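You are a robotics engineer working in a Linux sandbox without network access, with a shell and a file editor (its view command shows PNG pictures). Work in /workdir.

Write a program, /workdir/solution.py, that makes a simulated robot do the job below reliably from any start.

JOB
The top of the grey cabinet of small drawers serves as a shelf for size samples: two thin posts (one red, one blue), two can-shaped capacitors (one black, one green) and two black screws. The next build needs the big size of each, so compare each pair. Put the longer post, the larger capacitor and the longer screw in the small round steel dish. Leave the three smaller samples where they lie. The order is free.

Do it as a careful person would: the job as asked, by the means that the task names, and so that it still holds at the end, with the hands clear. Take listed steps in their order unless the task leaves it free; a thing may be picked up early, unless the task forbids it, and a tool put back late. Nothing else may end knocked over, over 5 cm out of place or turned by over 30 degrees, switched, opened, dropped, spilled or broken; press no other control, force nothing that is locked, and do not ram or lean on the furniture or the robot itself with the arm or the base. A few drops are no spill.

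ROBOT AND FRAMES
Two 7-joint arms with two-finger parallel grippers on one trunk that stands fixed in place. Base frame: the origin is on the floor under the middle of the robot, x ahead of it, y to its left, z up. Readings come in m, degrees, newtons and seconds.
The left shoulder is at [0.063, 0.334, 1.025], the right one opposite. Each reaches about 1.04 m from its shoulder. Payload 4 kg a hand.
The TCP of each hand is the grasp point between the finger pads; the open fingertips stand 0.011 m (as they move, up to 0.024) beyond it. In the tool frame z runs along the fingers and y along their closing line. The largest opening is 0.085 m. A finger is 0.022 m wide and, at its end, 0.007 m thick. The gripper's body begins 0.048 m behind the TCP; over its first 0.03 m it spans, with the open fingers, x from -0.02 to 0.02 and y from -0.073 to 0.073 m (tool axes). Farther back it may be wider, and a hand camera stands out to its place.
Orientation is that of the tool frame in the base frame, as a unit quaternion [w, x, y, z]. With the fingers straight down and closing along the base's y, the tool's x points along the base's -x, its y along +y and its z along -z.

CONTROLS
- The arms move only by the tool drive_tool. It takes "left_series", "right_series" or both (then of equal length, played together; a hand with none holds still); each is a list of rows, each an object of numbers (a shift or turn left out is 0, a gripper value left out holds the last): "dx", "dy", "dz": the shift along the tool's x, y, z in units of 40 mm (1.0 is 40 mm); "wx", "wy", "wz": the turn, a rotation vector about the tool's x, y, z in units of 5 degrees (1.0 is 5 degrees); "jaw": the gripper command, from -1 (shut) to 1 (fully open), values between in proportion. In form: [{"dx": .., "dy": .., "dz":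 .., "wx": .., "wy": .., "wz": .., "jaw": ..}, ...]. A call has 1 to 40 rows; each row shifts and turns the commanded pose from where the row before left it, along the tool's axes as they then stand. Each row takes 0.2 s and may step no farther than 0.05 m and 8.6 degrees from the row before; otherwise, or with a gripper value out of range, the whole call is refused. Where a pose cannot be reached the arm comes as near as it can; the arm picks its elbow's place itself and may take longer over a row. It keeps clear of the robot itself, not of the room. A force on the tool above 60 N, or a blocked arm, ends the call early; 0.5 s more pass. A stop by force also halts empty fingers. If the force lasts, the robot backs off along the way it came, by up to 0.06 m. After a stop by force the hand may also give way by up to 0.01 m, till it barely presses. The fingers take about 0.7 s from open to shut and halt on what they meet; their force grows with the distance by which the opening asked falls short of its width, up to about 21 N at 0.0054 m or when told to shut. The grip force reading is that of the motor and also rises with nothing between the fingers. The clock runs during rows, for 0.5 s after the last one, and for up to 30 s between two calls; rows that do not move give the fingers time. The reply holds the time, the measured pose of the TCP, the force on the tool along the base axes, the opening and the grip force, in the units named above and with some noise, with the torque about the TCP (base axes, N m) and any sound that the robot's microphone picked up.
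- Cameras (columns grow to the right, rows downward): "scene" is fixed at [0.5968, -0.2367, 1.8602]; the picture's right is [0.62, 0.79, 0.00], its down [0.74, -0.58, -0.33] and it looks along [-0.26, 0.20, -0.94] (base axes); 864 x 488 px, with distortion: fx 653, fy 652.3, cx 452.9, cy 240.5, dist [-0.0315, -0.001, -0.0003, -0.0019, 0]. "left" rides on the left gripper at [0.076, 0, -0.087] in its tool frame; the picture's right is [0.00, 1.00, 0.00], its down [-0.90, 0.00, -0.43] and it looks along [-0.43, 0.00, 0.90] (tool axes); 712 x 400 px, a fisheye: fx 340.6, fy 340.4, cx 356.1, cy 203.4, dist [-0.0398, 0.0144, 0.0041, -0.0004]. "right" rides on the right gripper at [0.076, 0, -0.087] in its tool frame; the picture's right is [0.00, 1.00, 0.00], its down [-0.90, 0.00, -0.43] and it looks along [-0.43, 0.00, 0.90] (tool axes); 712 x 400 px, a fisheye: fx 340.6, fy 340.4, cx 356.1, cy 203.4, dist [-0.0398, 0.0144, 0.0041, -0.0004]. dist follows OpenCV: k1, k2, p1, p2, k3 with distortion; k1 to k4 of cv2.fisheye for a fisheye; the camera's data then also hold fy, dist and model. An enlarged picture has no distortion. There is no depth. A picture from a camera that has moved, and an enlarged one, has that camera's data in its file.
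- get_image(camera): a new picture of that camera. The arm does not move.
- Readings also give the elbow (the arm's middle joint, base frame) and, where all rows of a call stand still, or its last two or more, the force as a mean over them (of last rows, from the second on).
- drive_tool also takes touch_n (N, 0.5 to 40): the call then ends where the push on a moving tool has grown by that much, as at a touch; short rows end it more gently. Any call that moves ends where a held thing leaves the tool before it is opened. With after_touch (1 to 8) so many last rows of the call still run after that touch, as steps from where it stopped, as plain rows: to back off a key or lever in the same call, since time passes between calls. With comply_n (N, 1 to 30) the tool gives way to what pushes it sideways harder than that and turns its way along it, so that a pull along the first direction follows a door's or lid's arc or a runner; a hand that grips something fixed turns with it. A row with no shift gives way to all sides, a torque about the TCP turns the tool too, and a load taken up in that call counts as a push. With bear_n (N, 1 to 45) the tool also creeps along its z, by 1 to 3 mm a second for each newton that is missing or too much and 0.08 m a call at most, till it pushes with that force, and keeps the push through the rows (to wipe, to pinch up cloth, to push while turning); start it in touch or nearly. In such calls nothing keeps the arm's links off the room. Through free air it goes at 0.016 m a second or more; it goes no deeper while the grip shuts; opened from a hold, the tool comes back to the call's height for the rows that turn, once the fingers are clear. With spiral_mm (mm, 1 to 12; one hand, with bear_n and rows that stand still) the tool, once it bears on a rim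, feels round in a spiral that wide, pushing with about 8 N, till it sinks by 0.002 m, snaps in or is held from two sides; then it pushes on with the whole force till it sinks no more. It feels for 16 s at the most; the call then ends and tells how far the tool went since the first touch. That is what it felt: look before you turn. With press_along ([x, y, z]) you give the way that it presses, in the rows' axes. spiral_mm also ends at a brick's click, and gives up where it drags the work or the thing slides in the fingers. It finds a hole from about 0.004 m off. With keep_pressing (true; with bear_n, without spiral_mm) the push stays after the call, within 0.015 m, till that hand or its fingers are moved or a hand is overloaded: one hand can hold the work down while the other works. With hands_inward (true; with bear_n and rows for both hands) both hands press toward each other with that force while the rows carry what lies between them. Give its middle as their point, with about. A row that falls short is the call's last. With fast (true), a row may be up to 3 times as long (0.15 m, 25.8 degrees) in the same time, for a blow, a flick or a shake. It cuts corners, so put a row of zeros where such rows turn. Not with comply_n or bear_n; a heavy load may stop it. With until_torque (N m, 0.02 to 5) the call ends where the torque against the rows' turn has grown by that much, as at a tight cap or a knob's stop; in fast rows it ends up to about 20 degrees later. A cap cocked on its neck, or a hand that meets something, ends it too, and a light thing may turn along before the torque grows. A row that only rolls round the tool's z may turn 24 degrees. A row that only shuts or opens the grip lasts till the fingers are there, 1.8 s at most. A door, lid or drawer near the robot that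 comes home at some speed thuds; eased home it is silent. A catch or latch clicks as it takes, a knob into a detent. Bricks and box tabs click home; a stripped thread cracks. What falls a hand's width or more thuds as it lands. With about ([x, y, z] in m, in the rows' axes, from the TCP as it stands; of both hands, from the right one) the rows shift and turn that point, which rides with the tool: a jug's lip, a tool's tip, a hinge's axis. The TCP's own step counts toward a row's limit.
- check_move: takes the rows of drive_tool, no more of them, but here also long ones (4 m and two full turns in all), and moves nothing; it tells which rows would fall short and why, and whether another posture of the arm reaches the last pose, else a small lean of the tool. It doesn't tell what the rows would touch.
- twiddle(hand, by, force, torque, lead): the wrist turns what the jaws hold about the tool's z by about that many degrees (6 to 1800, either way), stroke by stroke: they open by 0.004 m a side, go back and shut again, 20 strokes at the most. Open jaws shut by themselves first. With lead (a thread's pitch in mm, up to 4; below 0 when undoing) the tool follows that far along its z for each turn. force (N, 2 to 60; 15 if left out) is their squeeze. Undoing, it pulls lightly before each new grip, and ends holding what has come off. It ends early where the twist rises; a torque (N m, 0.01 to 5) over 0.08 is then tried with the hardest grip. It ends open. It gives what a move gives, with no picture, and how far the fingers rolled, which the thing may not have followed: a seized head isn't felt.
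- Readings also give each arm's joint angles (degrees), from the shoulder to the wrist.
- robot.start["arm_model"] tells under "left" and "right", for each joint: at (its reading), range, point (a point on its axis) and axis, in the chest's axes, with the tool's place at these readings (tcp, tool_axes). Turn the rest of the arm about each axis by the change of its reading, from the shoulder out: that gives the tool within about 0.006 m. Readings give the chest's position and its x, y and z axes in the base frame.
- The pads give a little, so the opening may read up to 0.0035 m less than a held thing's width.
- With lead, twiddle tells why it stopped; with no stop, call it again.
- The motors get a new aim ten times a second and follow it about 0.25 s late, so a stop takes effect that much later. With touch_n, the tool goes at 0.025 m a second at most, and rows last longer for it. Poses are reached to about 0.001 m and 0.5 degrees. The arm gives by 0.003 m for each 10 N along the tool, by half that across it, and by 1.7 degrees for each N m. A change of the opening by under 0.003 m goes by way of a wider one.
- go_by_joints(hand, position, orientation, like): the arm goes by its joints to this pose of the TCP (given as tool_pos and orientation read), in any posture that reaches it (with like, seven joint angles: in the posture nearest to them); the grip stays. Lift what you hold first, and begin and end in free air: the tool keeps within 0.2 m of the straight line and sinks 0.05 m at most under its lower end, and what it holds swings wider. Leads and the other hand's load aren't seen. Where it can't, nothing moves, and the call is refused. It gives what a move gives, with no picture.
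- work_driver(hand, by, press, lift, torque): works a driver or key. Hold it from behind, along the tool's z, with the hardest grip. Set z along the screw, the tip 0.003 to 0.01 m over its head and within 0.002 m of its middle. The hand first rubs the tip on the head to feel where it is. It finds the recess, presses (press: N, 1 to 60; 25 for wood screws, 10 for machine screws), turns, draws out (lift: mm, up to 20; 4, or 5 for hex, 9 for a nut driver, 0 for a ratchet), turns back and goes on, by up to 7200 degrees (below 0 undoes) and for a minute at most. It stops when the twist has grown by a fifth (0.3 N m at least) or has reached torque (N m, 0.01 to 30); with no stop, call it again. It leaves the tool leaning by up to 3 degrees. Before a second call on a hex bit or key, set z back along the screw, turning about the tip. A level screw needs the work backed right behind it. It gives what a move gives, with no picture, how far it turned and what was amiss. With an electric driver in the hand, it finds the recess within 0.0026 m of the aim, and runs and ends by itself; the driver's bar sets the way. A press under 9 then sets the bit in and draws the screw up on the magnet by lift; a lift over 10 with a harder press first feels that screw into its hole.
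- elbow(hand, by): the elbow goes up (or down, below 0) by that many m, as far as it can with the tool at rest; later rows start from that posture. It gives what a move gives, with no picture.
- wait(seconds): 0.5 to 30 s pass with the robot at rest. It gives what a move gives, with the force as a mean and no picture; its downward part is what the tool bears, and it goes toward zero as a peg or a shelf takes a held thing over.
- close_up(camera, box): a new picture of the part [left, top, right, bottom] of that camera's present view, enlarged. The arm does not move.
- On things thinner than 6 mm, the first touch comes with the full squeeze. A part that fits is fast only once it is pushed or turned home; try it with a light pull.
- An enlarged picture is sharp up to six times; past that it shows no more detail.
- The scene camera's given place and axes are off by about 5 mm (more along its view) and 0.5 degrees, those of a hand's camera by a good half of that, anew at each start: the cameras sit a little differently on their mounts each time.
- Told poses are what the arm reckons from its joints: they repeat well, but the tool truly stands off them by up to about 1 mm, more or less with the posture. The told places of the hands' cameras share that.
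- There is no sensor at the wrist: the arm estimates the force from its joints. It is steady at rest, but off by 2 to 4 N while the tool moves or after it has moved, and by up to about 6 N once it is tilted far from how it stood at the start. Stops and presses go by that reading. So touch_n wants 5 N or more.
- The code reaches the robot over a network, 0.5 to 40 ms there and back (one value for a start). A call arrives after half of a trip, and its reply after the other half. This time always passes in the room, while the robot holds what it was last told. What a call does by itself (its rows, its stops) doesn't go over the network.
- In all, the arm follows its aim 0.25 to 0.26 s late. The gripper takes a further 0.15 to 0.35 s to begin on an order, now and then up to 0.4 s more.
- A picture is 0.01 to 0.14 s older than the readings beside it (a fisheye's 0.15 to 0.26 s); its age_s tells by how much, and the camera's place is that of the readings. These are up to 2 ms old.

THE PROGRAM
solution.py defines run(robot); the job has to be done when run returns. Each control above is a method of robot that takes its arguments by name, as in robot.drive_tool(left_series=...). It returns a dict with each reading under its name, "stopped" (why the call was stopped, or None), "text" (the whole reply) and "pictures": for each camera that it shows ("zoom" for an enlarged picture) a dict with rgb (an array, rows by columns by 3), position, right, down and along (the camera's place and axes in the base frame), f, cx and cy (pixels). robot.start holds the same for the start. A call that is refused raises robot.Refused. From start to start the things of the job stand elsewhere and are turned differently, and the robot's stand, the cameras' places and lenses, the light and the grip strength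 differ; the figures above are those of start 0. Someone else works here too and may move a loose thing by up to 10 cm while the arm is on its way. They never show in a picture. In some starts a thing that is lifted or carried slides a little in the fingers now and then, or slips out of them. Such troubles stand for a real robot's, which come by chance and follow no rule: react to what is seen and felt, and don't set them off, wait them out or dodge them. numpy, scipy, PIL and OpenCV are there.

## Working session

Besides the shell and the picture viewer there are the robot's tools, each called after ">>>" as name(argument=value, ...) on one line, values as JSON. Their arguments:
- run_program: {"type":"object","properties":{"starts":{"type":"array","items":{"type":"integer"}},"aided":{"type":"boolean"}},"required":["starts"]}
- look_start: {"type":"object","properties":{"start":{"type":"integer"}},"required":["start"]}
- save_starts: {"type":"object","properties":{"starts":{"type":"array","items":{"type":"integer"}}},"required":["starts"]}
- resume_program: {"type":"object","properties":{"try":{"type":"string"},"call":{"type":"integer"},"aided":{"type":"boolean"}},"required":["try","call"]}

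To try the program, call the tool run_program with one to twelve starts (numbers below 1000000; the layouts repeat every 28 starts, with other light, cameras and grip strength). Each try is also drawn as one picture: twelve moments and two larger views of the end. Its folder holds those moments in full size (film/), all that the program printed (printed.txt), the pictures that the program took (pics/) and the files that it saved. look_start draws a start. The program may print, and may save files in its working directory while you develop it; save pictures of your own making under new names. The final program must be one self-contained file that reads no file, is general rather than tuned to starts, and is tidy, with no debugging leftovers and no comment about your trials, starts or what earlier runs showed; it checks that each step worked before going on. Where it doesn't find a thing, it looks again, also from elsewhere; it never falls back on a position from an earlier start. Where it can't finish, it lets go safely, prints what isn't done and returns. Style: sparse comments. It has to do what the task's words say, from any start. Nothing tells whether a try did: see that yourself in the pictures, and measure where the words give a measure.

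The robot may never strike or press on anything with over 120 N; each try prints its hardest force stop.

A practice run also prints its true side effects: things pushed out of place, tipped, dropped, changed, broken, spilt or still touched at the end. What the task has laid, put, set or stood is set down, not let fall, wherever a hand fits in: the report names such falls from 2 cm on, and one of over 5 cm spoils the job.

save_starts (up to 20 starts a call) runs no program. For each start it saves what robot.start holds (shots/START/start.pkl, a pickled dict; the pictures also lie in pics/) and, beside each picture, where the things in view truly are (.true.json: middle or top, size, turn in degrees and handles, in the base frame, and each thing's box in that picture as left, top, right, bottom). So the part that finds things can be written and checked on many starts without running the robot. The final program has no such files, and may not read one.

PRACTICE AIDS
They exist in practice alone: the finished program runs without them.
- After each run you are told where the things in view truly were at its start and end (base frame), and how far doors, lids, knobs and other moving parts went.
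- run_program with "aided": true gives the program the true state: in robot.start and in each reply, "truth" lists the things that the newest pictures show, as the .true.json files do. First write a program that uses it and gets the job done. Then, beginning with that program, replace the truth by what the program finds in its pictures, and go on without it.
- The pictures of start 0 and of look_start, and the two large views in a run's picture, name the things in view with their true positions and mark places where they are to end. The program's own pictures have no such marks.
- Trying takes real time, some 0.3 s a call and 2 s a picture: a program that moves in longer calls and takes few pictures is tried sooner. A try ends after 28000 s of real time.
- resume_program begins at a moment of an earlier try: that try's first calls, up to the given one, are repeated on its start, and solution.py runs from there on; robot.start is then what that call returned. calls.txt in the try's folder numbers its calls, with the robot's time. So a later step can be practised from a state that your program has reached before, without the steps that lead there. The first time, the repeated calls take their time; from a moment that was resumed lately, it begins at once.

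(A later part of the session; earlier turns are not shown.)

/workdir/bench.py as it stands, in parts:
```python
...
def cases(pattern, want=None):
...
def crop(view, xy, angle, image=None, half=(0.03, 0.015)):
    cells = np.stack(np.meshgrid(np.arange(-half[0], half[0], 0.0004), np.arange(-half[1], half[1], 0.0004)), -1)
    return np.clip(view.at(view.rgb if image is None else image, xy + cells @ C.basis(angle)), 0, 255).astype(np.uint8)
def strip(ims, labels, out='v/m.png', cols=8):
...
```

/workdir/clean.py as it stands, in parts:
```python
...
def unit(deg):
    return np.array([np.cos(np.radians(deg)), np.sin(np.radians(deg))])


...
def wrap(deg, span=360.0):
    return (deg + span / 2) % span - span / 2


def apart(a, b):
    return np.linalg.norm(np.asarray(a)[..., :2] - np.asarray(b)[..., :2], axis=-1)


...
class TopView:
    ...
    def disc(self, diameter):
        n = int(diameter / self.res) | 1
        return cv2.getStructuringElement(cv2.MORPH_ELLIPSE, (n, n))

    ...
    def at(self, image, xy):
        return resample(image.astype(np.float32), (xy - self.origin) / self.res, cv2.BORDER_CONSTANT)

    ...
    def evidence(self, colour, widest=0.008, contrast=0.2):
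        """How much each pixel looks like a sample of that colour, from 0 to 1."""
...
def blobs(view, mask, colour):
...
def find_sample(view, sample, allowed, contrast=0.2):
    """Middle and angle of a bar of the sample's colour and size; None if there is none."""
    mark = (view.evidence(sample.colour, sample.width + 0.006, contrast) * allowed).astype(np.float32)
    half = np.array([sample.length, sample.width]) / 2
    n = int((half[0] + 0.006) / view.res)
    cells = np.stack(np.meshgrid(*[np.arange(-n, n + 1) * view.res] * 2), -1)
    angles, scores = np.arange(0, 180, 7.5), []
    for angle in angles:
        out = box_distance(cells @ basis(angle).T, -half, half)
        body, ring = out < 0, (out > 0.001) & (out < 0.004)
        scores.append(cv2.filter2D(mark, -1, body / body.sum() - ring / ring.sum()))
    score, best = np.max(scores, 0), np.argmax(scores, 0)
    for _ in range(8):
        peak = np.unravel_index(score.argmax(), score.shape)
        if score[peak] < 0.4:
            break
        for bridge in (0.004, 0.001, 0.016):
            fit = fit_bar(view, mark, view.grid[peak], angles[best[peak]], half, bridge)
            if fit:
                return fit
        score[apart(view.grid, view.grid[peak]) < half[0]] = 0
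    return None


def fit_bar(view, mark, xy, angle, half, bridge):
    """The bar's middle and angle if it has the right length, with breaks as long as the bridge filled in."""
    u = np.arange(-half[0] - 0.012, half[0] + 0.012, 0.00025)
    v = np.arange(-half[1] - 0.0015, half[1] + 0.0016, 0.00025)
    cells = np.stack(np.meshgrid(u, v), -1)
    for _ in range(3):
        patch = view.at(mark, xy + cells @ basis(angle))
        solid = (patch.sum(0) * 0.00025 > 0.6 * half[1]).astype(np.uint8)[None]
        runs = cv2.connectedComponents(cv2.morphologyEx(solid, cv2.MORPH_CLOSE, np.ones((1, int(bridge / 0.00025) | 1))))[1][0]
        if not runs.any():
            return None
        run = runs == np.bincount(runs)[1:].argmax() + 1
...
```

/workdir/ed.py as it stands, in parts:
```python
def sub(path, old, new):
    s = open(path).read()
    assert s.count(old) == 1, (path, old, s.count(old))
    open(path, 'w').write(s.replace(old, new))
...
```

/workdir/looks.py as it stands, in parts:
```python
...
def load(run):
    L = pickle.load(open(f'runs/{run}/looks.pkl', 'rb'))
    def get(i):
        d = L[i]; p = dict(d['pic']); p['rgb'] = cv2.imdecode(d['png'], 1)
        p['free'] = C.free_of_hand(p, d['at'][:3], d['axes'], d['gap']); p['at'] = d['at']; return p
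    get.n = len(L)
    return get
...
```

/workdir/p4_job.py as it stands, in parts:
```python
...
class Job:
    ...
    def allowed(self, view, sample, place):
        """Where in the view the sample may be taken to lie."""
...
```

```bash
cd /workdir; sed -n 330,700p p4_job.py; cat dev_tail.py; cat drop_tail.py; cat build.sh
```

```text
            return False
        surface = lowest(arm.at)[2] + grip.lag(grip.gap) + 0.0007
        # The tips have to stay on the surface as they shut, or they ride over a thin thing.
        growth = grip.lag(grip.gap) - grip.lag(grip.width)
        if growth > 0.0012:
            arm.move(backed(arm.at, growth))
        if grip.gap > grip.width + 0.01:
            arm.move(gap=grip.width + 0.004)
        arm.move(gap=0)
        if not arm.holding or arm.gap > grip.width + 0.005:
            print(f'the fingers missed the {sample.name}')
            self.let_go(arm, grip.gap)
            return False
        self.load = Load(arm, arm.at, arm.axes.T @ ([*sample.xy, surface + sample.width / 2] - arm.at[:3]))
        arm.back_off(0.025)
        if arm.holding:
            self.felt.setdefault(sample.place, surface)
        return arm.holding

    # ---- carrying and setting down

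    def let_go(self, arm, gap=None):
        arm.move(gap=gap or arm.gap + 0.005)
        self.load = None
        arm.back_off(0.03)

    def set_down(self, arm, pose):
        self.travel(arm, raised(pose, 0.025), height=0.04)
        arm.feel(raised(pose, -0.015))
        arm.rise(0.001)
        self.let_go(arm)

    def bring_nearer(self, sample):
        """Lay what the helper holds on a free spot of the shelf that the main arm reaches."""
        arm, shelf = self.helper, self.shelf
        spots = [shelf.world(u, self.side * v) for v in (0.0, 0.04, -0.04, 0.08, -0.08) for u in (-0.035, 0.0, 0.035)]
        for xy in spots:
            pose = shifted(self.load.pose, xy - sample.xy)
            if arm.reaches(raised(pose, 0.03)) and all(s.distance(xy) > 0.04 for s in self.others(sample)):
                break
        else:
            raise Trouble(f'no free spot on the shelf for the {sample.name}')
        self.set_down(arm, pose)
        sample.xy = xy

    def leave_shelf(self, sample, lean):
        """Carry low along a free lane, then straight down to the bench, and never high over the dish."""
        arm, shelf = self.main, self.shelf
        start = lowest(arm.at)[:2]
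        ahead = min(self.side * shelf.local(start)[1] + 0.03 - shelf.half[1], -0.02)
        routes = [np.array([start, self.beyond(lane, ahead), self.beyond(lane, -0.02), self.beyond(across, 0.085)])
                  for lane in np.linspace(-1, 1, 9) * (shelf.half[0] - 0.03) for across in np.linspace(-0.08, 0.08, 9)]

        def cost(route):
            points = np.linspace(route[:-1], route[1:], 30).reshape(-1, 2)
            fall = np.linspace(route[2], 1.4 * route[3] - 0.4 * route[2], 20)
            return (0.3 * apart(route[:-1], route[1:]).sum() + 0.1 * abs(shelf.local(route[3])[0])
                    - min([0.02] + [s.distance(points).min() for s in self.others(sample)])
                    - min(0.045, apart(fall, self.dish.xy).min() - self.dish.radius))

        _, entry, end, spot = min(routes, key=cost)
        lift = 0.025 if np.abs(arm.stance(end, 0, self.yaw, lean)[3:] - arm.at[3:]).max() > 45 else 0
        way = (end, shelf.z + 0.025 + lift), (spot, shelf.z + 0.025), (spot, self.dish.rim + 0.03)
        self.drive(arm, raised(shifted(arm.at, entry - start), lift), *(arm.stance(*p, self.yaw, lean) for p in way))

    def leave_wall(self):
        """Carry low along the cabinet until there is room to turn the hand."""
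        arm = self.main
        low = at_height(arm.at, self.dish.rim + 0.025)
        self.drive(arm, low, shifted(low, max(0, (self.beyond(0, 0.09) - low[:2]) @ self.out) * self.out))

    def put_in_dish(self, sample, grip):
        arm, dish = self.main, self.dish
        lean = np.clip(grip.lean, 25, 45)
        if sample.place == 'shelf':
            self.leave_shelf(sample, lean)
        else:
            self.leave_wall()
        pose = arm.stance((0, 0), 0, self.yaw, lean)
        overhang = (pose[:3] + axes(pose) @ self.load.middle)[:2] @ self.out
        aim = -0.7 * overhang * self.out + (grip.width < sample.length) * LANES[sample.name] * self.across
        for _ in range(6):
            if arm.holding:
                self.travel(arm, arm.stance(dish.xy + aim, dish.rim + 0.025, self.yaw, lean), height=0.04)
            if not arm.holding:
                return
            before = dish.xy
            if not self.see_dish():
                self.find_dish()
            if apart(before, dish.xy) > 0.01 or lowest(arm.at)[2] > dish.rim + 0.035:
                continue
            pose = arm.stance(dish.xy + aim, self.level('dish'), self.yaw, lean)
            crowded = 'dish' in self.felt and not LANES[sample.name]
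            self.drive(arm, at_height(pose, arm.at[2]), raised(pose, 0.018), step=0.012)
            touched = arm.feel(raised(pose, 0.005 if crowded else -0.022))
            if not arm.holding:
                return
            if (touched or crowded) and self.over_dish():
                if touched:
                    self.felt['dish'] = min(lowest(arm.at)[2] + 0.0007, self.felt.get('dish', np.inf))
                    arm.rise(0.001)
                self.let_go(arm)
                sample.place, sample.xy = 'dish', dish.xy + aim
                return
            arm.rise(0.04)
        raise Trouble(f'the {sample.name} could not be set down in the dish')

    def note_slip(self, arm, sample):
        """Take the sample to lie under the hand, unless that is still near where it was picked up."""
        print(f'the {sample.name} left the fingers')
        self.load, tip = None, lowest(arm.at)
        if tip[2] < self.shelf.z - 0.02 or self.shelf.inset(tip[:2]) < -0.1:
            sample.place, sample.xy = 'dish' if apart(tip, self.dish.xy) < self.dish.radius else 'bench', tip[:2]
        if tip[2] < self.level(sample.place) + 0.02:
            arm.rise(0.03)

    def fetch(self, sample):
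        """Work on the sample until it is seen in the dish."""
        misses = 0
        for _ in range(14):
            if self.main.tangled:
                self.park(self.main)
            before = sample.xy
            view = self.inspect(self.main, sample) or self.search(sample)
            if sample.place == 'dish':
                return
            if sample.place == 'bench' and 'bench' not in self.felt:
                self.feel_bench(sample)
                continue
            misses = 0 if apart(before, sample.xy) > 0.005 else misses
            obstacles = self.obstacles(sample, view)
            arm, grip = self.main, self.plan(self.main, sample, obstacles)
            if sample.place == 'shelf' and (not grip or grip.room < 0):
                other = self.plan(self.helper, sample, obstacles)
                if other and (not grip or other.room > grip.room + 0.002):
                    arm, grip = self.helper, other
                    self.park(self.main)
            if not grip:
                raise Trouble(f'no hand gets at the {sample.name}')
            if not self.pick(arm, sample, grip, checked=misses < 2):
                misses += 1
            elif arm is self.main:
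                self.put_in_dish(sample, grip)
            else:
                self.bring_nearer(sample)
            if self.load:
                self.note_slip(arm, sample)
            self.park(self.helper)
        raise Trouble(f'the {sample.name} could not be brought to the dish')

    def withdraw(self):
        """Put back what a hand still holds, and park both."""
        if self.load and self.load.arm.holding:
            arm = self.load.arm
            try:
                self.set_down(arm, self.load.pose)
            except Trouble:
                arm.move(at_height(arm.at, self.level('bench') - 0.02), step=0.005, touch_n=6)
                self.let_go(arm)
        self.load = None
        if self.shelf:
            self.park(self.helper)
            self.park(self.main)

    def missing(self):
        """The wanted samples that do not show in the dish."""
        self.find_dish()
        left = [s for s in self.wanted if not self.sight(self.main, s, 'dish', self.dish.xy, 0.045)]
        return [s for s in left if s.place != 'dish' or not self.inspect(self.main, s, -0.03)]


def run(robot):
    job, undone = Job(robot), list(LANES)

    def attempt(step, *arguments):
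        try:
            return step(*arguments)
        except (Trouble, robot.Refused) as trouble:
            print(trouble)
            if step != job.withdraw:
                attempt(job.withdraw)

    attempt(job.get_bearings)
    todo = job.wanted
    for _ in range(3):
        for sample in todo:
            attempt(job.fetch, sample)
        if todo:
            left = attempt(job.missing)
            todo = todo if left is None else left
            undone = [s.name for s in todo]
    attempt(job.withdraw)
    print('not done: no bigger ' + ', '.join(undone) + ' seen in the dish' if undone else 'all three are in the dish')


import pickle as _pk, time as _tm, traceback as _tb
_LOG, _DATA, _T = [], [], {}
def _f(x):
    if isinstance(x, np.ndarray): return str(np.round(x, 4).tolist()) if x.size < 8 else 'arr'
    if isinstance(x, (float, np.floating)): return '%.4f' % x
    if isinstance(x, Sample): return f'<{x.name} {x.place} {_f(x.xy)} {wrap(x.angle, 180):.0f}>'
    if isinstance(x, Arm): return x.side
    if isinstance(x, Grip): return f'<grip {_f(x.pose)} w{x.width:.4f} gap{x.gap:.4f} room{x.room:.4f}>'
    if isinstance(x, TopView): return 'view'
    if isinstance(x, (list, tuple)): return '[' + ' '.join(map(_f, x)) + ']'
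    return str(x)[:150]
def _wrap(cls, name, after=None):
    f = getattr(cls, name)
    def g(self, *a, **k):
        try:
            r = f(self, *a, **k)
        except Exception as e:
            _LOG.append(f'{name} {_f(a)} RAISED {e!r}'); raise
        _LOG.append(after(self, a, k, r) if after else f'{name} {_f(a)} -> {_f(r)}')
        return r
    setattr(cls, name, g)
_read = Arm.read
def _rd(self, reply):
    self.reply = reply; _read(self, reply)
Arm.read = _rd
def _mv(s, a, k, r):
    e = np.round((s.at - a[-1]) * [1e3, 1e3, 1e3, 1, 1, 1], 1).tolist() if a else ''
    R = s.reply; snd = [l[:200] for l in R['text'].split('\n') if any(w in l for w in ('sound', 'heard', 'short', 'reach', 'limit'))]
    return f"  {s.side[0]} t{R['time_s']} at {np.round(s.at, 3).tolist()} err {e} gap {s.gap} F {R[s.side + '_force']} {'J%s ' % np.round(R[s.side + '_joint angles']).astype(int).tolist() if s.tangled else ''}{(r or '')[:90]} {snd or ''}"
_wrap(Arm, 'move', _mv)
def _lk(s, a, k, r):
    _DATA.append(dict(pic={q: v for q, v in r.items() if q not in ('rgb', 'free')}, at=s.at, axes=s.axes, gap=s.gap, side=s.side,
                      png=cv2.imencode('.png', r['rgb'])[1]))
    return f'  look #{len(_DATA) - 1}'
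_wrap(Arm, 'look', _lk)
_wrap(Job, 'survey_shelf', lambda s, a, k, r: f'survey_shelf {_f(a)} {r} {s.shelf} ' + ' '.join(f'{x.colour}{_f(x.xy)}{x.length:.4f}x{x.width:.4f}' for x in s.samples))
_wrap(Job, 'survey_dish', lambda s, a, k, r: f'survey_dish {r} {s.dish} offsets {s.main.offset} {s.helper.offset}')
_wrap(Job, 'see_dish', lambda s, a, k, r: f'see_dish {r} {_f(s.dish.xy)}')
_wrap(Job, 'pick', lambda s, a, k, r: f'pick {_f(a[1])} -> {r} felt ' + str({q: round(float(v), 4) for q, v in s.felt.items()}))
for _n in ('sight', 'search', 'plan', 'put_in_dish', 'bring_nearer', 'note_slip', 'fetch', 'missing', 'find_dish', 'over_dish', 'withdraw'):
    _wrap(Job, _n)
_run = run
def run(robot):
    t = _tm.process_time()
    try:
        _run(robot)
    except Exception:
        print(_tb.format_exc()[-600:])
    finally:
        _LOG.append('cpu %.0f' % (_tm.process_time() - t))
        open('log.txt', 'w').write('\n'.join(_LOG) + '\n')
        _pk.dump(_DATA, open('looks.pkl', 'wb'))


# practice only: drop the wanted samples on awkward places, then let the job go on
import os as _os
_gb = Job.get_bearings
def _bearings(self):
    _gb(self)
    rng, arm, shelf = np.random.default_rng(int.from_bytes(_os.urandom(4), 'little')), self.main, self.shelf
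    for s, zone in zip(self.wanted, rng.permutation(ZONES)):
        if zone == 'none': continue
        for _ in range(4):
            view = self.inspect(arm, s) or self.search(s)
            grip = self.plan(arm, s, self.obstacles(s, view))
            if self.pick(arm, s, grip, True): break
        yaw = -90
        if zone == 'front':
            xy = shelf.world(-shelf.half[0] - rng.uniform(0.024, 0.045), rng.uniform(-0.15, 0.15))
        elif zone == 'wall':
            xy, yaw = self.beyond(rng.uniform(-0.06, 0.06), rng.uniform(0.02, 0.05)), rng.uniform(-130, 30)
        elif zone == 'dish':
            xy, yaw = self.dish.xy + unit(rng.uniform(0, 360)) * rng.uniform(0.055, 0.075), rng.uniform(-130, 30)
        else:
            xy, yaw = self.beyond(rng.uniform(-0.1, 0.1), rng.uniform(0.06, 0.25)), rng.uniform(-130, 30)
        self.travel(arm, arm.stance(xy, shelf.z + 0.03, yaw, 25))
        arm.move(gap=0.03); self.load = None
        _LOG.append(f'DROP {s.name} {zone} {_f(xy)} {yaw:.0f}'); print(_LOG[-1])
Job.get_bearings = _bearings
#!/bin/sh
cd /workdir
cat p1_head.py p2_vision.py p3_arm.py p4_job.py > clean.py
if [ "$1" = final ]; then cp clean.py solution.py; else cat clean.py dev_tail.py > solution.py; fi
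python3 -c "import solution" && wc -l clean.py
```

```bash
cd /workdir; cat ed.py; echo ----; cat looks.py; echo ----; cat bench.py; echo ----; cat fake.py; echo ---; cat brief.sh; echo ---; cat stats.py; echo; ls runs
```

```text
def sub(path, old, new):
    s = open(path).read()
    assert s.count(old) == 1, (path, old, s.count(old))
    open(path, 'w').write(s.replace(old, new))
H, V, A, J, D = 'p1_head.py', 'p2_vision.py', 'p3_arm.py', 'p4_job.py', 'dev_tail.py'
----
import pickle, sys, cv2, numpy as np
import clean as C
def load(run):
    L = pickle.load(open(f'runs/{run}/looks.pkl', 'rb'))
    def get(i):
        d = L[i]; p = dict(d['pic']); p['rgb'] = cv2.imdecode(d['png'], 1)
        p['free'] = C.free_of_hand(p, d['at'][:3], d['axes'], d['gap']); p['at'] = d['at']; return p
    get.n = len(L)
    return get
def sheet(ims, labels, out='v/m.png', cols=3, size=330):
    tiles = []
    for im, l in zip(ims, labels):
        if im.ndim == 2: im = np.dstack([np.clip(im * 255, 0, 255).astype(np.uint8)] * 3)
        k = size / max(im.shape[:2]); im = cv2.resize(im, None, fx=k, fy=k, interpolation=cv2.INTER_AREA)
        t = np.zeros((size, size, 3), np.uint8); t[:im.shape[0], :im.shape[1]] = im[:size, :size, ::-1]
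        cv2.putText(t, str(l), (4, 14), 0, 0.45, (0, 255, 255), 1); tiles.append(t)
    while len(tiles) % cols: tiles.append(np.zeros_like(tiles[0]))
    cv2.imwrite(out, np.vstack([np.hstack(tiles[i:i + cols]) for i in range(0, len(tiles), cols)]))
if __name__ == '__main__':
    g = load(sys.argv[1]); idx = [int(a) for a in sys.argv[2:]]
    sheet([g(i)['rgb'] for i in idx], idx, cols=min(3, len(idx)), size=420 if len(idx) < 3 else 330)
----
"""Replays the sight calls of dev runs. cases(glob) yields (tag, job, view, sample, place, old result)."""
import re, glob, os, numpy as np, looks as Lk, clean as C
from numpy import array, float64
def cases(pattern, want=None):
    for d in sorted(glob.glob('runs/' + pattern)):
        if not os.path.exists(d + '/looks.pkl') or not os.path.exists(d + '/log.txt'): continue
        g = None
        job = C.Job.__new__(C.Job); job.felt = {'shelf': 1.05, 'dish': 0.754, 'bench': 0.75}; job.samples = []; idx = None
        for l in open(d + '/log.txt'):
            if l.startswith('  look'): idx = int(l.split('#')[1])
            elif l.startswith('survey_shelf') and 'True' in l:
                job.shelf = eval(re.search(r'Shelf\(.*?z=np.float64\([\d.]+\)\)', l)[0], {'Shelf': C.Shelf, 'array': array, 'np': np})
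                job.samples = [C.Sample(c, float(L), float(W), array(eval(xy)), -90.0) for c, xy, L, W in re.findall(r'([a-z]+)(\[[^\]]*\])([\d.]+)x([\d.]+)', l)]
                for k, n in ((1, 'post'), (3, 'screw'), (5, 'capacitor')): job.samples[k].name = n
            elif l.startswith('survey_dish True'):
                job.dish = eval(re.search(r'Dish\(.*?rim=np.float64\([\d.]+\)\)', l)[0], {'Dish': C.Dish, 'array': array, 'np': np})
            elif l.startswith('see_dish True'): job.dish.xy = array(eval(l.split('True')[1]))
            elif l.startswith('sight') and job.samples:
                m = re.match(r'sight \[\w+ <(\w+) (\w+) (\[.*?\]) (-?\d+)> (\w+) (\[.*?\]) ([\d.]+)\] -> (\w+)', l)
                if not m: continue
                s = next(s for s in job.samples if s.name == m[1]); place, xy, half = m[5], array(eval(m[6])), float(m[7])
                old = (array(eval(m[3])), float(m[4])) if m[8] == 'view' else None
                if want and not want(s, place, half, old): continue
                g = g or Lk.load(d[5:])
                view = C.TopView(g(idx), xy, job.felt[place] + s.width / 2, half, 0.0003 if half < 0.08 else 0.0004)
                yield f'{d[5:].replace("start", "")}#{idx}', job, view, s, place, old
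def crop(view, xy, angle, image=None, half=(0.03, 0.015)):
    cells = np.stack(np.meshgrid(np.arange(-half[0], half[0], 0.0004), np.arange(-half[1], half[1], 0.0004)), -1)
    return np.clip(view.at(view.rgb if image is None else image, xy + cells @ C.basis(angle)), 0, 255).astype(np.uint8)
def strip(ims, labels, out='v/m.png', cols=8):
    import cv2
    tiles = []
    for im, l in zip(ims, labels):
        t = np.zeros((im.shape[0] + 24, im.shape[1] + 2, 3), np.uint8); t[24:, :-2] = im[..., ::-1]
        for k, part in enumerate(l.split('\n')): cv2.putText(t, part, (1, 10 + 11 * k), 0, 0.36, (0, 255, 255), 1)
        tiles.append(t)
    while len(tiles) % cols: tiles.append(np.zeros_like(tiles[0]))
    cv2.imwrite(out, np.vstack([np.hstack(tiles[i:i + cols]) for i in range(0, len(tiles), cols)]))
----
import pickle, clean as C, numpy as np
class R: start = pickle.load(open('shots/9/start.pkl', 'rb'))
L, Rr = C.Arm(R, 'left'), C.Arm(R, 'right')
def info(arm, pose):
    pose = np.array(pose, float); z = C.axes(pose)[:, 2]; span = pose[:3] - arm.hand * z - arm.shoulder; d = np.linalg.norm(span)
    along = (arm.upper**2 - arm.fore**2 + d * d) / (2 * d); side = C.UP - span * span[2] / d**2
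    elbow = span / d * along + side / np.linalg.norm(side) * np.sqrt(max(0, arm.upper**2 - along**2))
    return arm.reaches(pose), round(d, 3), round(arm.twist(pose)), round(np.degrees(np.arccos((span - elbow) @ z / arm.fore))), np.round(arm.drawn_in(pose), 3)
---
#!/bin/sh
# brief.sh RUN : the job-level lines of a log, and the moves that were stopped
grep -v "^  look" runs/$1/log.txt | grep -v "^  [lr] t.* F \[[^]]*\]  $" | sed 's/ (left hand)//; s/the force on the tool changed by as much.*/TOUCH/; s/; the commanded pose.*//' | cut -c1-${2:-170}
---
"""stats.py RUN: one line for each start of a run, from the dev log."""
import sys, glob, re
for d in sorted(glob.glob(f'runs/{sys.argv[1]}_start*'), key=lambda d: int(d.split('start')[1])):
    ev, name, place, pg, moved = [], '', '', 0, None
    for l in open(d + '/log.txt'):
        if l.startswith('plan'):
            name, place = l.split()[2][1:4], l.split()[3]
            m = re.search(r'grip \[([^\]]*)\] w([\d.]+) gap([\d.]+) room([-\d.]+)', l)
            if m:
                p = [float(v) for v in m[1].split(',')]
                ev.append(f"{l.split()[1][1]}:{name}@{place[0]}" + (f"[yaw{p[3]:.0f} w{1e3*float(m[2]):.0f} room{1e3*float(m[4]):.1f}]" if place != 'shelf' or float(m[4]) < 0.004 else ''))
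            else: ev.append(f'noplan:{name}')
        elif re.match(r'  [lr] t', l):
            g = float(re.search(r'gap ([\d.e-]+)', l)[1]); at = [float(v) for v in re.search(r'at \[([^\]]*)\]', l)[1].split(',')]
            if 'left the tool' in l and pg > 0.001: ev.append('LOST(%.2f %.2f %.2f)' % tuple(at[:3]))
            if 'N' in l.split('stopped')[-1] and 'stopped' in l and 'as much' not in l and 'left the' not in l: ev.append('STOP')
            pg = g
        elif l.startswith('pick') and '-> False' in l: ev.append('miss')
        elif l.startswith('search'): ev.append('search' + ('!' if 'RAISED' in l else ''))
        elif l.startswith('over_dish') and 'False' in l: ev.append('notover')
        elif l.startswith('see_dish False'): ev.append('nodish')
        elif l.startswith('move') and 'RAISED' in l: ev.append('SHORT')
        elif l.startswith('fetch'): ev.append('FAIL |' if 'RAISED' in l else '|')
        elif l.startswith('bring_nearer'): ev.append('relay')
    print(d[5:], ' '.join(ev), open(d + '/printed.txt').read().strip().split('\n')[-1][:40])

003_start0
004_start0
004_start12
005_start1
005_start12
005_start2
005_start23
005_start3
005_start9
006_start0
006_start1
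007_start30
007_start31
007_start32
007_start33
007_start34
007_start35
008_start34
009_start0
009_start34
010_start34
011_start0
012_start0
013_start31
014_start31
015_start36
015_start37
015_start38
015_start39
015_start40
015_start41
016_start9
017_start36
017_start37
017_start38
018_start10
018_start5
018_start9
019_start10
019_start17
019_start23
019_start5
```

```bash
cd /workdir; cat > t_green.py <<'EOF'
import bench as B, clean as C, numpy as np, cv2, sys
ims, labels = [], []
for tag, job, view, s, place, old in B.cases('*', lambda s, p, h, old: s.name == 'capacitor' and old is None):
    ev = view.evidence('green') * job.allowed(view, s, place)
    r, g, b = view.log.transpose(2, 0, 1)
    n = (ev > 0.2).sum() * view.res**2 * 1e6
    if n > 3:
        sm = cv2.GaussianBlur(ev.astype(np.float32), (0, 0), 0.005 / view.res)
        xy = view.grid[np.unravel_index(sm.argmax(), sm.shape)]
        ims += [B.crop(view, xy, 0, half=(0.02, 0.02)), B.crop(view, xy, 0, np.dstack([ev * 255] * 3), half=(0.02, 0.02))]
        labels += [f'{tag}\n{place}', f'{n:.0f}mm2']
    print(tag, place, round(n), end=' | ')
B.strip(ims, labels, cols=10)
EOF
python3 t_green.py; python3 - <<'EOF'
import json,glob,numpy as np
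P=[]
for d in sorted(glob.glob('/workdir/shots/*')):
    f=glob.glob(d+'/**/*scene*.true.json',recursive=True)
    if not f: continue
    t=json.load(open(f[0]))
    if d.endswith('/0'): print(json.dumps(t)[:1500])
    break
EOF
```

```text
015_41#24 shelf 0 | 015_41#25 shelf 0 | 018_10#14 shelf 0 | 018_10#15 shelf 0 | 018_10#16 shelf 177 | 018_5#38 shelf 0 | 018_5#39 shelf 0 | 018_5#40 shelf 0 | 018_5#41 shelf 0 | 018_5#47 dish 0 | 018_5#53 dish 0 | 018_5#59 dish 0 | 018_9#41 shelf 0 | 018_9#42 shelf 0 | 018_9#43 shelf 0 | 018_9#44 shelf 0 | 019_17#41 shelf 65 | 019_17#42 shelf 63 | 019_17#44 shelf 69 | 019_17#45 shelf 86 | 019_17#46 shelf 0 | 019_17#47 bench 0 | 019_17#48 bench 0 | 019_17#49 bench 0 | 019_17#50 bench 0 | 019_17#51 bench 0 | 019_17#58 dish 0 | 019_17#63 dish 0 | 019_17#70 dish 0 | 019_23#47 shelf 0 | 019_23#48 shelf 0 | 019_23#49 shelf 0 | 019_23#50 shelf 0 | 019_23#51 bench 0 | 019_23#52 bench 0 | 019_23#53 bench 0 | 019_23#55 dish 0 | 019_23#57 dish 0 | 019_23#58 bench 0 | 019_23#59 bench 0 | 019_23#61 bench 141 | 019_23#62 bench 245 | 019_23#63 bench 0 | 019_23#64 bench 0 | 019_23#65 bench 0 | 019_23#66 bench 0 | 019_23#67 bench 0 | 019_23#68 bench 0 | 019_23#69 shelf 60 | 019_23#71 shelf 0 | 019_23#72 shelf 0 | 019_23#73 shelf 0 | 019_23#74 bench 0 | 019_23#75 bench 0 | 019_23#76 bench 0 | 019_23#78 dish 0 | 019_23#80 dish 0 | 019_23#81 bench 0 | 019_23#82 bench 0 | 019_23#84 bench 318 | 019_23#85 bench 247 | 019_23#86 bench 0 | 019_23#87 bench 0 | 019_23#88 bench 0 | 019_23#89 bench 0 | 019_23#90 bench 0 | 019_23#91 bench 0 | 019_23#95 dish 0 | 019_23#99 shelf 0 | 019_23#100 shelf 0 | 019_23#101 shelf 0 | 019_23#102 shelf 0 | 019_23#103 bench 0 | 019_23#104 bench 0 | 019_23#105 bench 0 | 019_23#107 dish 0 | 019_23#109 dish 0 | 019_23#110 bench 0 |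 019_23#111 bench 0 | 019_23#113 bench 139 | 019_23#114 bench 246 | 019_23#115 bench 0 | 019_23#116 bench 0 | 019_23#117 bench 0 | 019_23#118 bench 0 | 019_23#119 bench 0 | 019_23#120 bench 0 | 019_23#121 shelf 71 | 019_23#123 shelf 0 | 019_23#124 shelf 0 | 019_23#125 shelf 0 | 019_23#126 bench 0 | 019_23#127 bench 0 | 019_23#128 bench 0 | 019_23#130 dish 0 | 019_23#132 dish 0 | 019_23#133 bench 0 | 019_23#134 bench 0 | 019_23#136 bench 325 | 019_23#137 bench 249 | 019_23#138 bench 0 | 019_23#139 bench 0 | 019_23#140 bench 0 | 019_23#141 bench 0 | 019_23#142 bench 0 | 019_23#143 bench 0 | 019_23#147 dish 0 | 019_23#148 shelf 0 | 019_23#149 shelf 0 | 019_23#150 shelf 0 | 019_23#151 shelf 0 | 019_23#152 bench 0 | 019_23#153 bench 0 | 019_23#154 bench 0 | 019_23#156 dish 0 | 019_23#158 dish 0 | 019_23#159 bench 0 | 019_23#160 bench 0 | 019_23#162 bench 144 | 019_23#163 bench 245 | 019_23#164 bench 0 | 019_23#165 bench 0 | 019_23#166 bench 0 | 019_23#167 bench 0 | 019_23#168 bench 0 | 019_23#169 bench 0 | 019_23#170 shelf 65 | 019_23#172 shelf 0 | 019_23#173 shelf 0 | 019_23#174 shelf 0 | 019_23#175 bench 0 | 019_23#176 bench 0 | 019_23#177 bench 0 | 019_23#179 dish 0 | 019_23#181 dish 0 | 019_23#182 bench 0 | 019_23#183 bench 0 | 019_23#185 bench 334 | 019_23#186 bench 248 | 019_23#187 bench 0 | 019_23#188 bench 0 | 019_23#189 bench 0 | 019_23#190 bench 0 | 019_23#191 bench 0 | 019_23#192 bench 0 | 019_23#196 dish 0 | 019_5#53 shelf 0 | 019_5#54 shelf 0 | 019_5#55 shelf 0 | 019_5#56 shelf 0 | 019_5#57 bench 0 | 019_5#58 bench 0 | 019_5#59 bench 0 | 019_5#60 bench 0 | 019_5#61 bench 0 | 019_5#62 bench 271 | 019_5#64 dish 0 | 019_5#66 dish 0 | 019_5#71 bench 169 | 019_5#75 bench 179 | {"time_s": 0.0, "things": [{"name": "long standoff", "centre": [0.491, -0.078, 1.053], "size":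 [0.035, 0.005, 0.005], "yaw": -90.0, "tilt": 15, "foot_top_z": [1.049, 1.056], "box": [486, 317, 510, 337]}, {"name": "steel parts dish", "centre": [0.532, 0.2, 0.759], "size": [0.08, 0.078, 0.018], "yaw": 26.0, "tilt": 0, "foot_top_z": [0.75, 0.768], "box": [602, 261, 648, 305]}, {"name": "large capacitor", "centre": [0.492, -0.171, 1.056], "size": [0.022, 0.012, 0.012], "yaw": -90.0, "tilt": 15, "foot_top_z": [1.048, 1.064], "box": [430, 365, 449, 384]}, {"name": "long screw", "centre": [0.491, -0.274, 1.053], "size": [0.033, 0.006, 0.006], "yaw": -90.0, "tilt": 15, "foot_top_z": [1.049, 1.056], "box": [359, 417, 383, 437]}, {"name": "ferrite ring", "centre": [0.46, -0.234, 0.983], "size": [0.016, 0.016, 0.007], "yaw": -84.0, "tilt": 0, "foot_top_z": [0.98, 0.987]}, {"name": "small capacitor", "centre": [0.551, -0.227, 1.054], "size": [0.014, 0.008, 0.008], "yaw": -90.0, "tilt": 15, "foot_top_z": [1.049, 1.059], "box": [426, 437, 440, 450]}, {"name": "short standoff", "centre": [0.551, -0.13, 1.053], "size": [0.02, 0.005, 0.005], "yaw": -90.0, "tilt": 15, "foot_top_z": [1.049, 1.056], "box": [489, 385, 504, 399]}, {"name": "SPACERS drawer", "centre": [0.514, -0.152, 0.999], "handles": [[0.432, -0.152, 1.008]], "moves": "slides", "axis": [-1.0, 0.0, 0.0], "now": 0.0, "shut_open": [0.0, 0.125], "box": [406, 319, 440, 346]}, {"name": "FERRITES drawer", "centre": [0.514, -0.249, 0.999
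```

View /workdir/v/m.png

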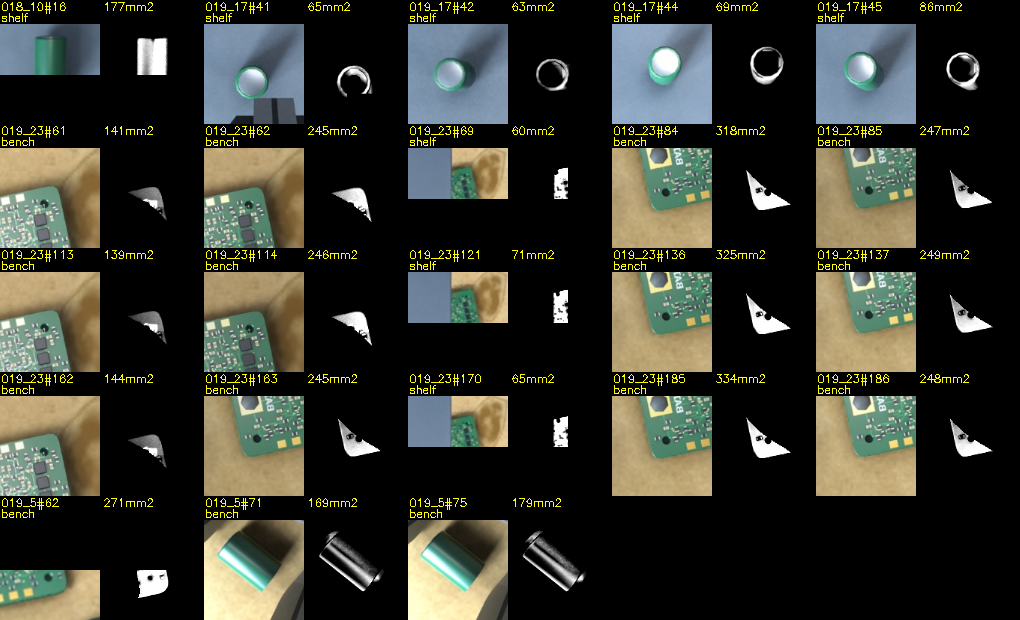

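```bash
cd /workdir; cat > e20.py <<'EOF'
from ed import *
# upright or washed-out can
sub(V, '''        score[apart(view.grid, view.grid[peak]) < half[0]] = 0
    return None

''', '''        score[apart(view.grid, view.grid[peak]) < half[0]] = 0
    return find_can(view, sample, allowed) if sample.name == 'capacitor' and sample.colour in view.tints else None


def find_can(view, sample, allowed):
    """A patch of the sample's colour and size, which may be no more than a ring if the can stands on its end."""
    mask = (view.evidence(sample.colour) > 0.15).astype(np.uint8)
    for s in blobs(view, cv2.morphologyEx(mask, cv2.MORPH_CLOSE, view.disc(sample.width + 0.002)), sample.colour):
        ends = s.xy + np.outer((-1, 0, 1), unit(s.angle)) * (s.length / 2 + 0.001)
        if (0.7 < s.width / sample.width < 1.3 and 0.9 * sample.width < s.length < 1.3 * sample.length
                and view.at(view.seen, ends[None]).min() > 0.5 and view.at(allowed, ends[None])[0, 1] > 0.5):
            return s.xy, s.angle if s.length > 0.9 * sample.length else sample.angle
    return None

''')
EOF
python3 e20.py; ./build.sh; cat > t_green2.py <<'EOF'
import bench as B, clean as C, numpy as np, cv2, sys
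errs = []
for tag, job, view, s, place, old in B.cases('*', lambda s, p, h, old: s.name == 'capacitor'):
    f = C.find_can(view, s, job.allowed(view, s, place))
    if old is None and f: print('NEW', tag, place, np.round(f[0], 4), round(f[1]))
    if old is not None:
        if f: errs.append((1e3 * C.apart(f[0], old[0]), abs(C.wrap(f[1] - old[1], 180)), tag, place))
        else: print('none', tag, place, end=' | ')
print(); print(len(errs), np.percentile([e[0] for e in errs], [50, 90, 99]), np.percentile([e[1] for e in errs], [50, 90, 99]))
print([(round(e[0], 1), round(e[1]), e[2], e[3]) for e in sorted(errs)[-8:]])
EOF
python3 t_green2.py
```

```text
1167 clean.py
none 006_0#31 dish | none 006_1#31 dish | none 006_1#35 dish | none 007_30#30 dish | none 007_30#34 dish | none 007_32#56 dish | none 007_32#60 dish | none 007_34#27 dish | none 007_34#31 dish | none 007_35#38 dish | none 007_35#42 dish | none 015_36#47 dish | none 015_36#51 dish | none 015_36#63 dish | none 015_36#119 dish | none 015_39#27 dish | none 015_39#31 dish | none 015_41#37 dish | none 017_36#31 dish | none 017_36#35 dish | none 017_38#31 dish | none 017_38#35 dish | none 018_9#47 bench | none 018_9#48 bench | NEW 019_17#41 shelf [ 0.524  -0.0217] -90
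NEW 019_17#42 shelf [ 0.521  -0.0222] -90
NEW 019_17#44 shelf [ 0.5237 -0.0235] -90
NEW 019_17#45 shelf [ 0.5217 -0.0233] -90
none 019_17#52 bench | none 019_17#53 bench | none 019_23#60 bench | none 019_23#83 bench | none 019_23#112 bench | none 019_23#135 bench | none 019_23#161 bench | none 019_23#184 bench | NEW 019_5#71 bench [0.417  0.3041] -139
NEW 019_5#75 bench [0.4171 0.3037] -138
none 019_5#81 dish | none 019_5#85 dish | none 019_5#104 dish | none 019_5#123 dish | 
126 [0.24976131 1.31869691 2.86194785] [0.97405958 4.64123944 9.94636195]
[(np.float64(1.5), 1, '015_41#33', 'dish'), (np.float64(1.5), 2, '015_37#43', 'dish'), (np.float64(1.5), 3, '015_37#38', 'dish'), (np.float64(1.6), 3, '015_37#48', 'dish'), (np.float64(2.2), 11, '019_23#70', 'shelf'), (np.float64(2.7), 11, '019_23#122', 'shelf'), (np.float64(2.9), 8, '019_23#171', 'shelf'), (np.float64(3.2), 1, '019_17#43', 'shelf')]
```

```bash
cd /workdir; cat > t_green3.py <<'EOF'
import bench as B, clean as C, numpy as np, cv2, sys
ims, labels = [], []
T = '006_0#31 006_1#35 007_30#30 007_32#56 007_34#27 015_36#47 015_39#27 017_38#31 018_9#47 019_17#52 019_23#60 019_23#83 019_23#70 019_23#122 019_5#81'.split()
for pat in sorted({t.split('#')[0].replace('_', '_start') for t in T}):
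  for tag, job, view, s, place, old in B.cases(pat, lambda s, p, h, old: s.name == 'capacitor' and old is not None):
    if tag in T:
        ev = view.evidence('green')
        ims += [B.crop(view, old[0], 0, half=(0.028, 0.028)), B.crop(view, old[0], 0, np.dstack([ev * 255, (ev > 0.15) * 255, ev * 255]), half=(0.028, 0.028))]
        labels += [f'{tag}\n{place}', '']
B.strip(ims, labels, cols=8)
EOF
python3 t_green3.py; grep -n "look #70" -A6 runs/019_start23/log.txt | cut -c1-200; grep -n "look #60" -B3 -A8 runs/019_start23/log.txt | cut -c1-200
```

```text
269:  look #70
270-sight [left <capacitor shelf [0.5976, 0.0314] -89> shelf [0.5213, -0.0299] 0.1150] -> view
271-  l t321.8 at [0.562, 0.077, 1.1, -89.751, 0.027, 25.066] err [-0.6, 0.5, -0.4, 0.2, 0.0, 0.1] gap 0.0 F [-1.1, 0.2, -0.3]  
272-  look #71
273-sight [left <capacitor shelf [0.5976, 0.0314] -89> shelf [0.5976, 0.0314] 0.0700] -> None
274-  l t323.9 at [0.628, 0.076, 1.101, -90.332, 0.072, 25.005] err [0.9, -0.1, 0.6, -0.3, 0.1, 0.0] gap 0.0 F [-0.2, 0.0, -0.6]  
275-  look #72
236-  look #59
237-sight [left <capacitor dish [0.491, -0.1219] -89> bench [0.5913, 0.1301] 0.1150] -> None
238-  l t284.1 at [0.722, 0.237, 1.038, -90.351, -0.028, 45.078] err [0.2, 0.0, 0.1, -0.4, -0.0, 0.1] gap 0.0 F [-0.8, 0.5, -0.5]  
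239:  look #60
240-sight [left <capacitor bench [0.7704, 0.0282] 48> bench [0.7213, 0.1301] 0.1150] -> view
241-  l t288.6 at [0.77, 0.075, 0.846, -90.0, 0.0, 35.076] err [-0.6, 0.7, -0.7, 0.0, -0.0, 0.1] gap 0.0 F [0.5, -1.5, -1.1]  
242-  look #61
243-sight [left <capacitor bench [0.7704, 0.0282] 48> bench [0.7704, 0.0282] 0.0700] -> None
244-  l t290.6 at [0.751, 0.073, 0.846, -89.917, 0.063, 25.225] err [1.0, -0.2, 0.9, 0.1, 0.1, 0.2] gap 0.0 F [1.9, 0.3, -1.9]  
245-  look #62
246-sight [left <capacitor bench [0.7704, 0.0282] 48> bench [0.7704, 0.0282] 0.0700] -> None
247-  l t295.8 at [0.43, 0.393, 1.037, -89.834, 0.128, 24.654] err [-1.2, -2.1, 1.8, 0.2, 0.1, -0.3] gap 0.0 F [-0.9, -0.9, -0.2]  
```

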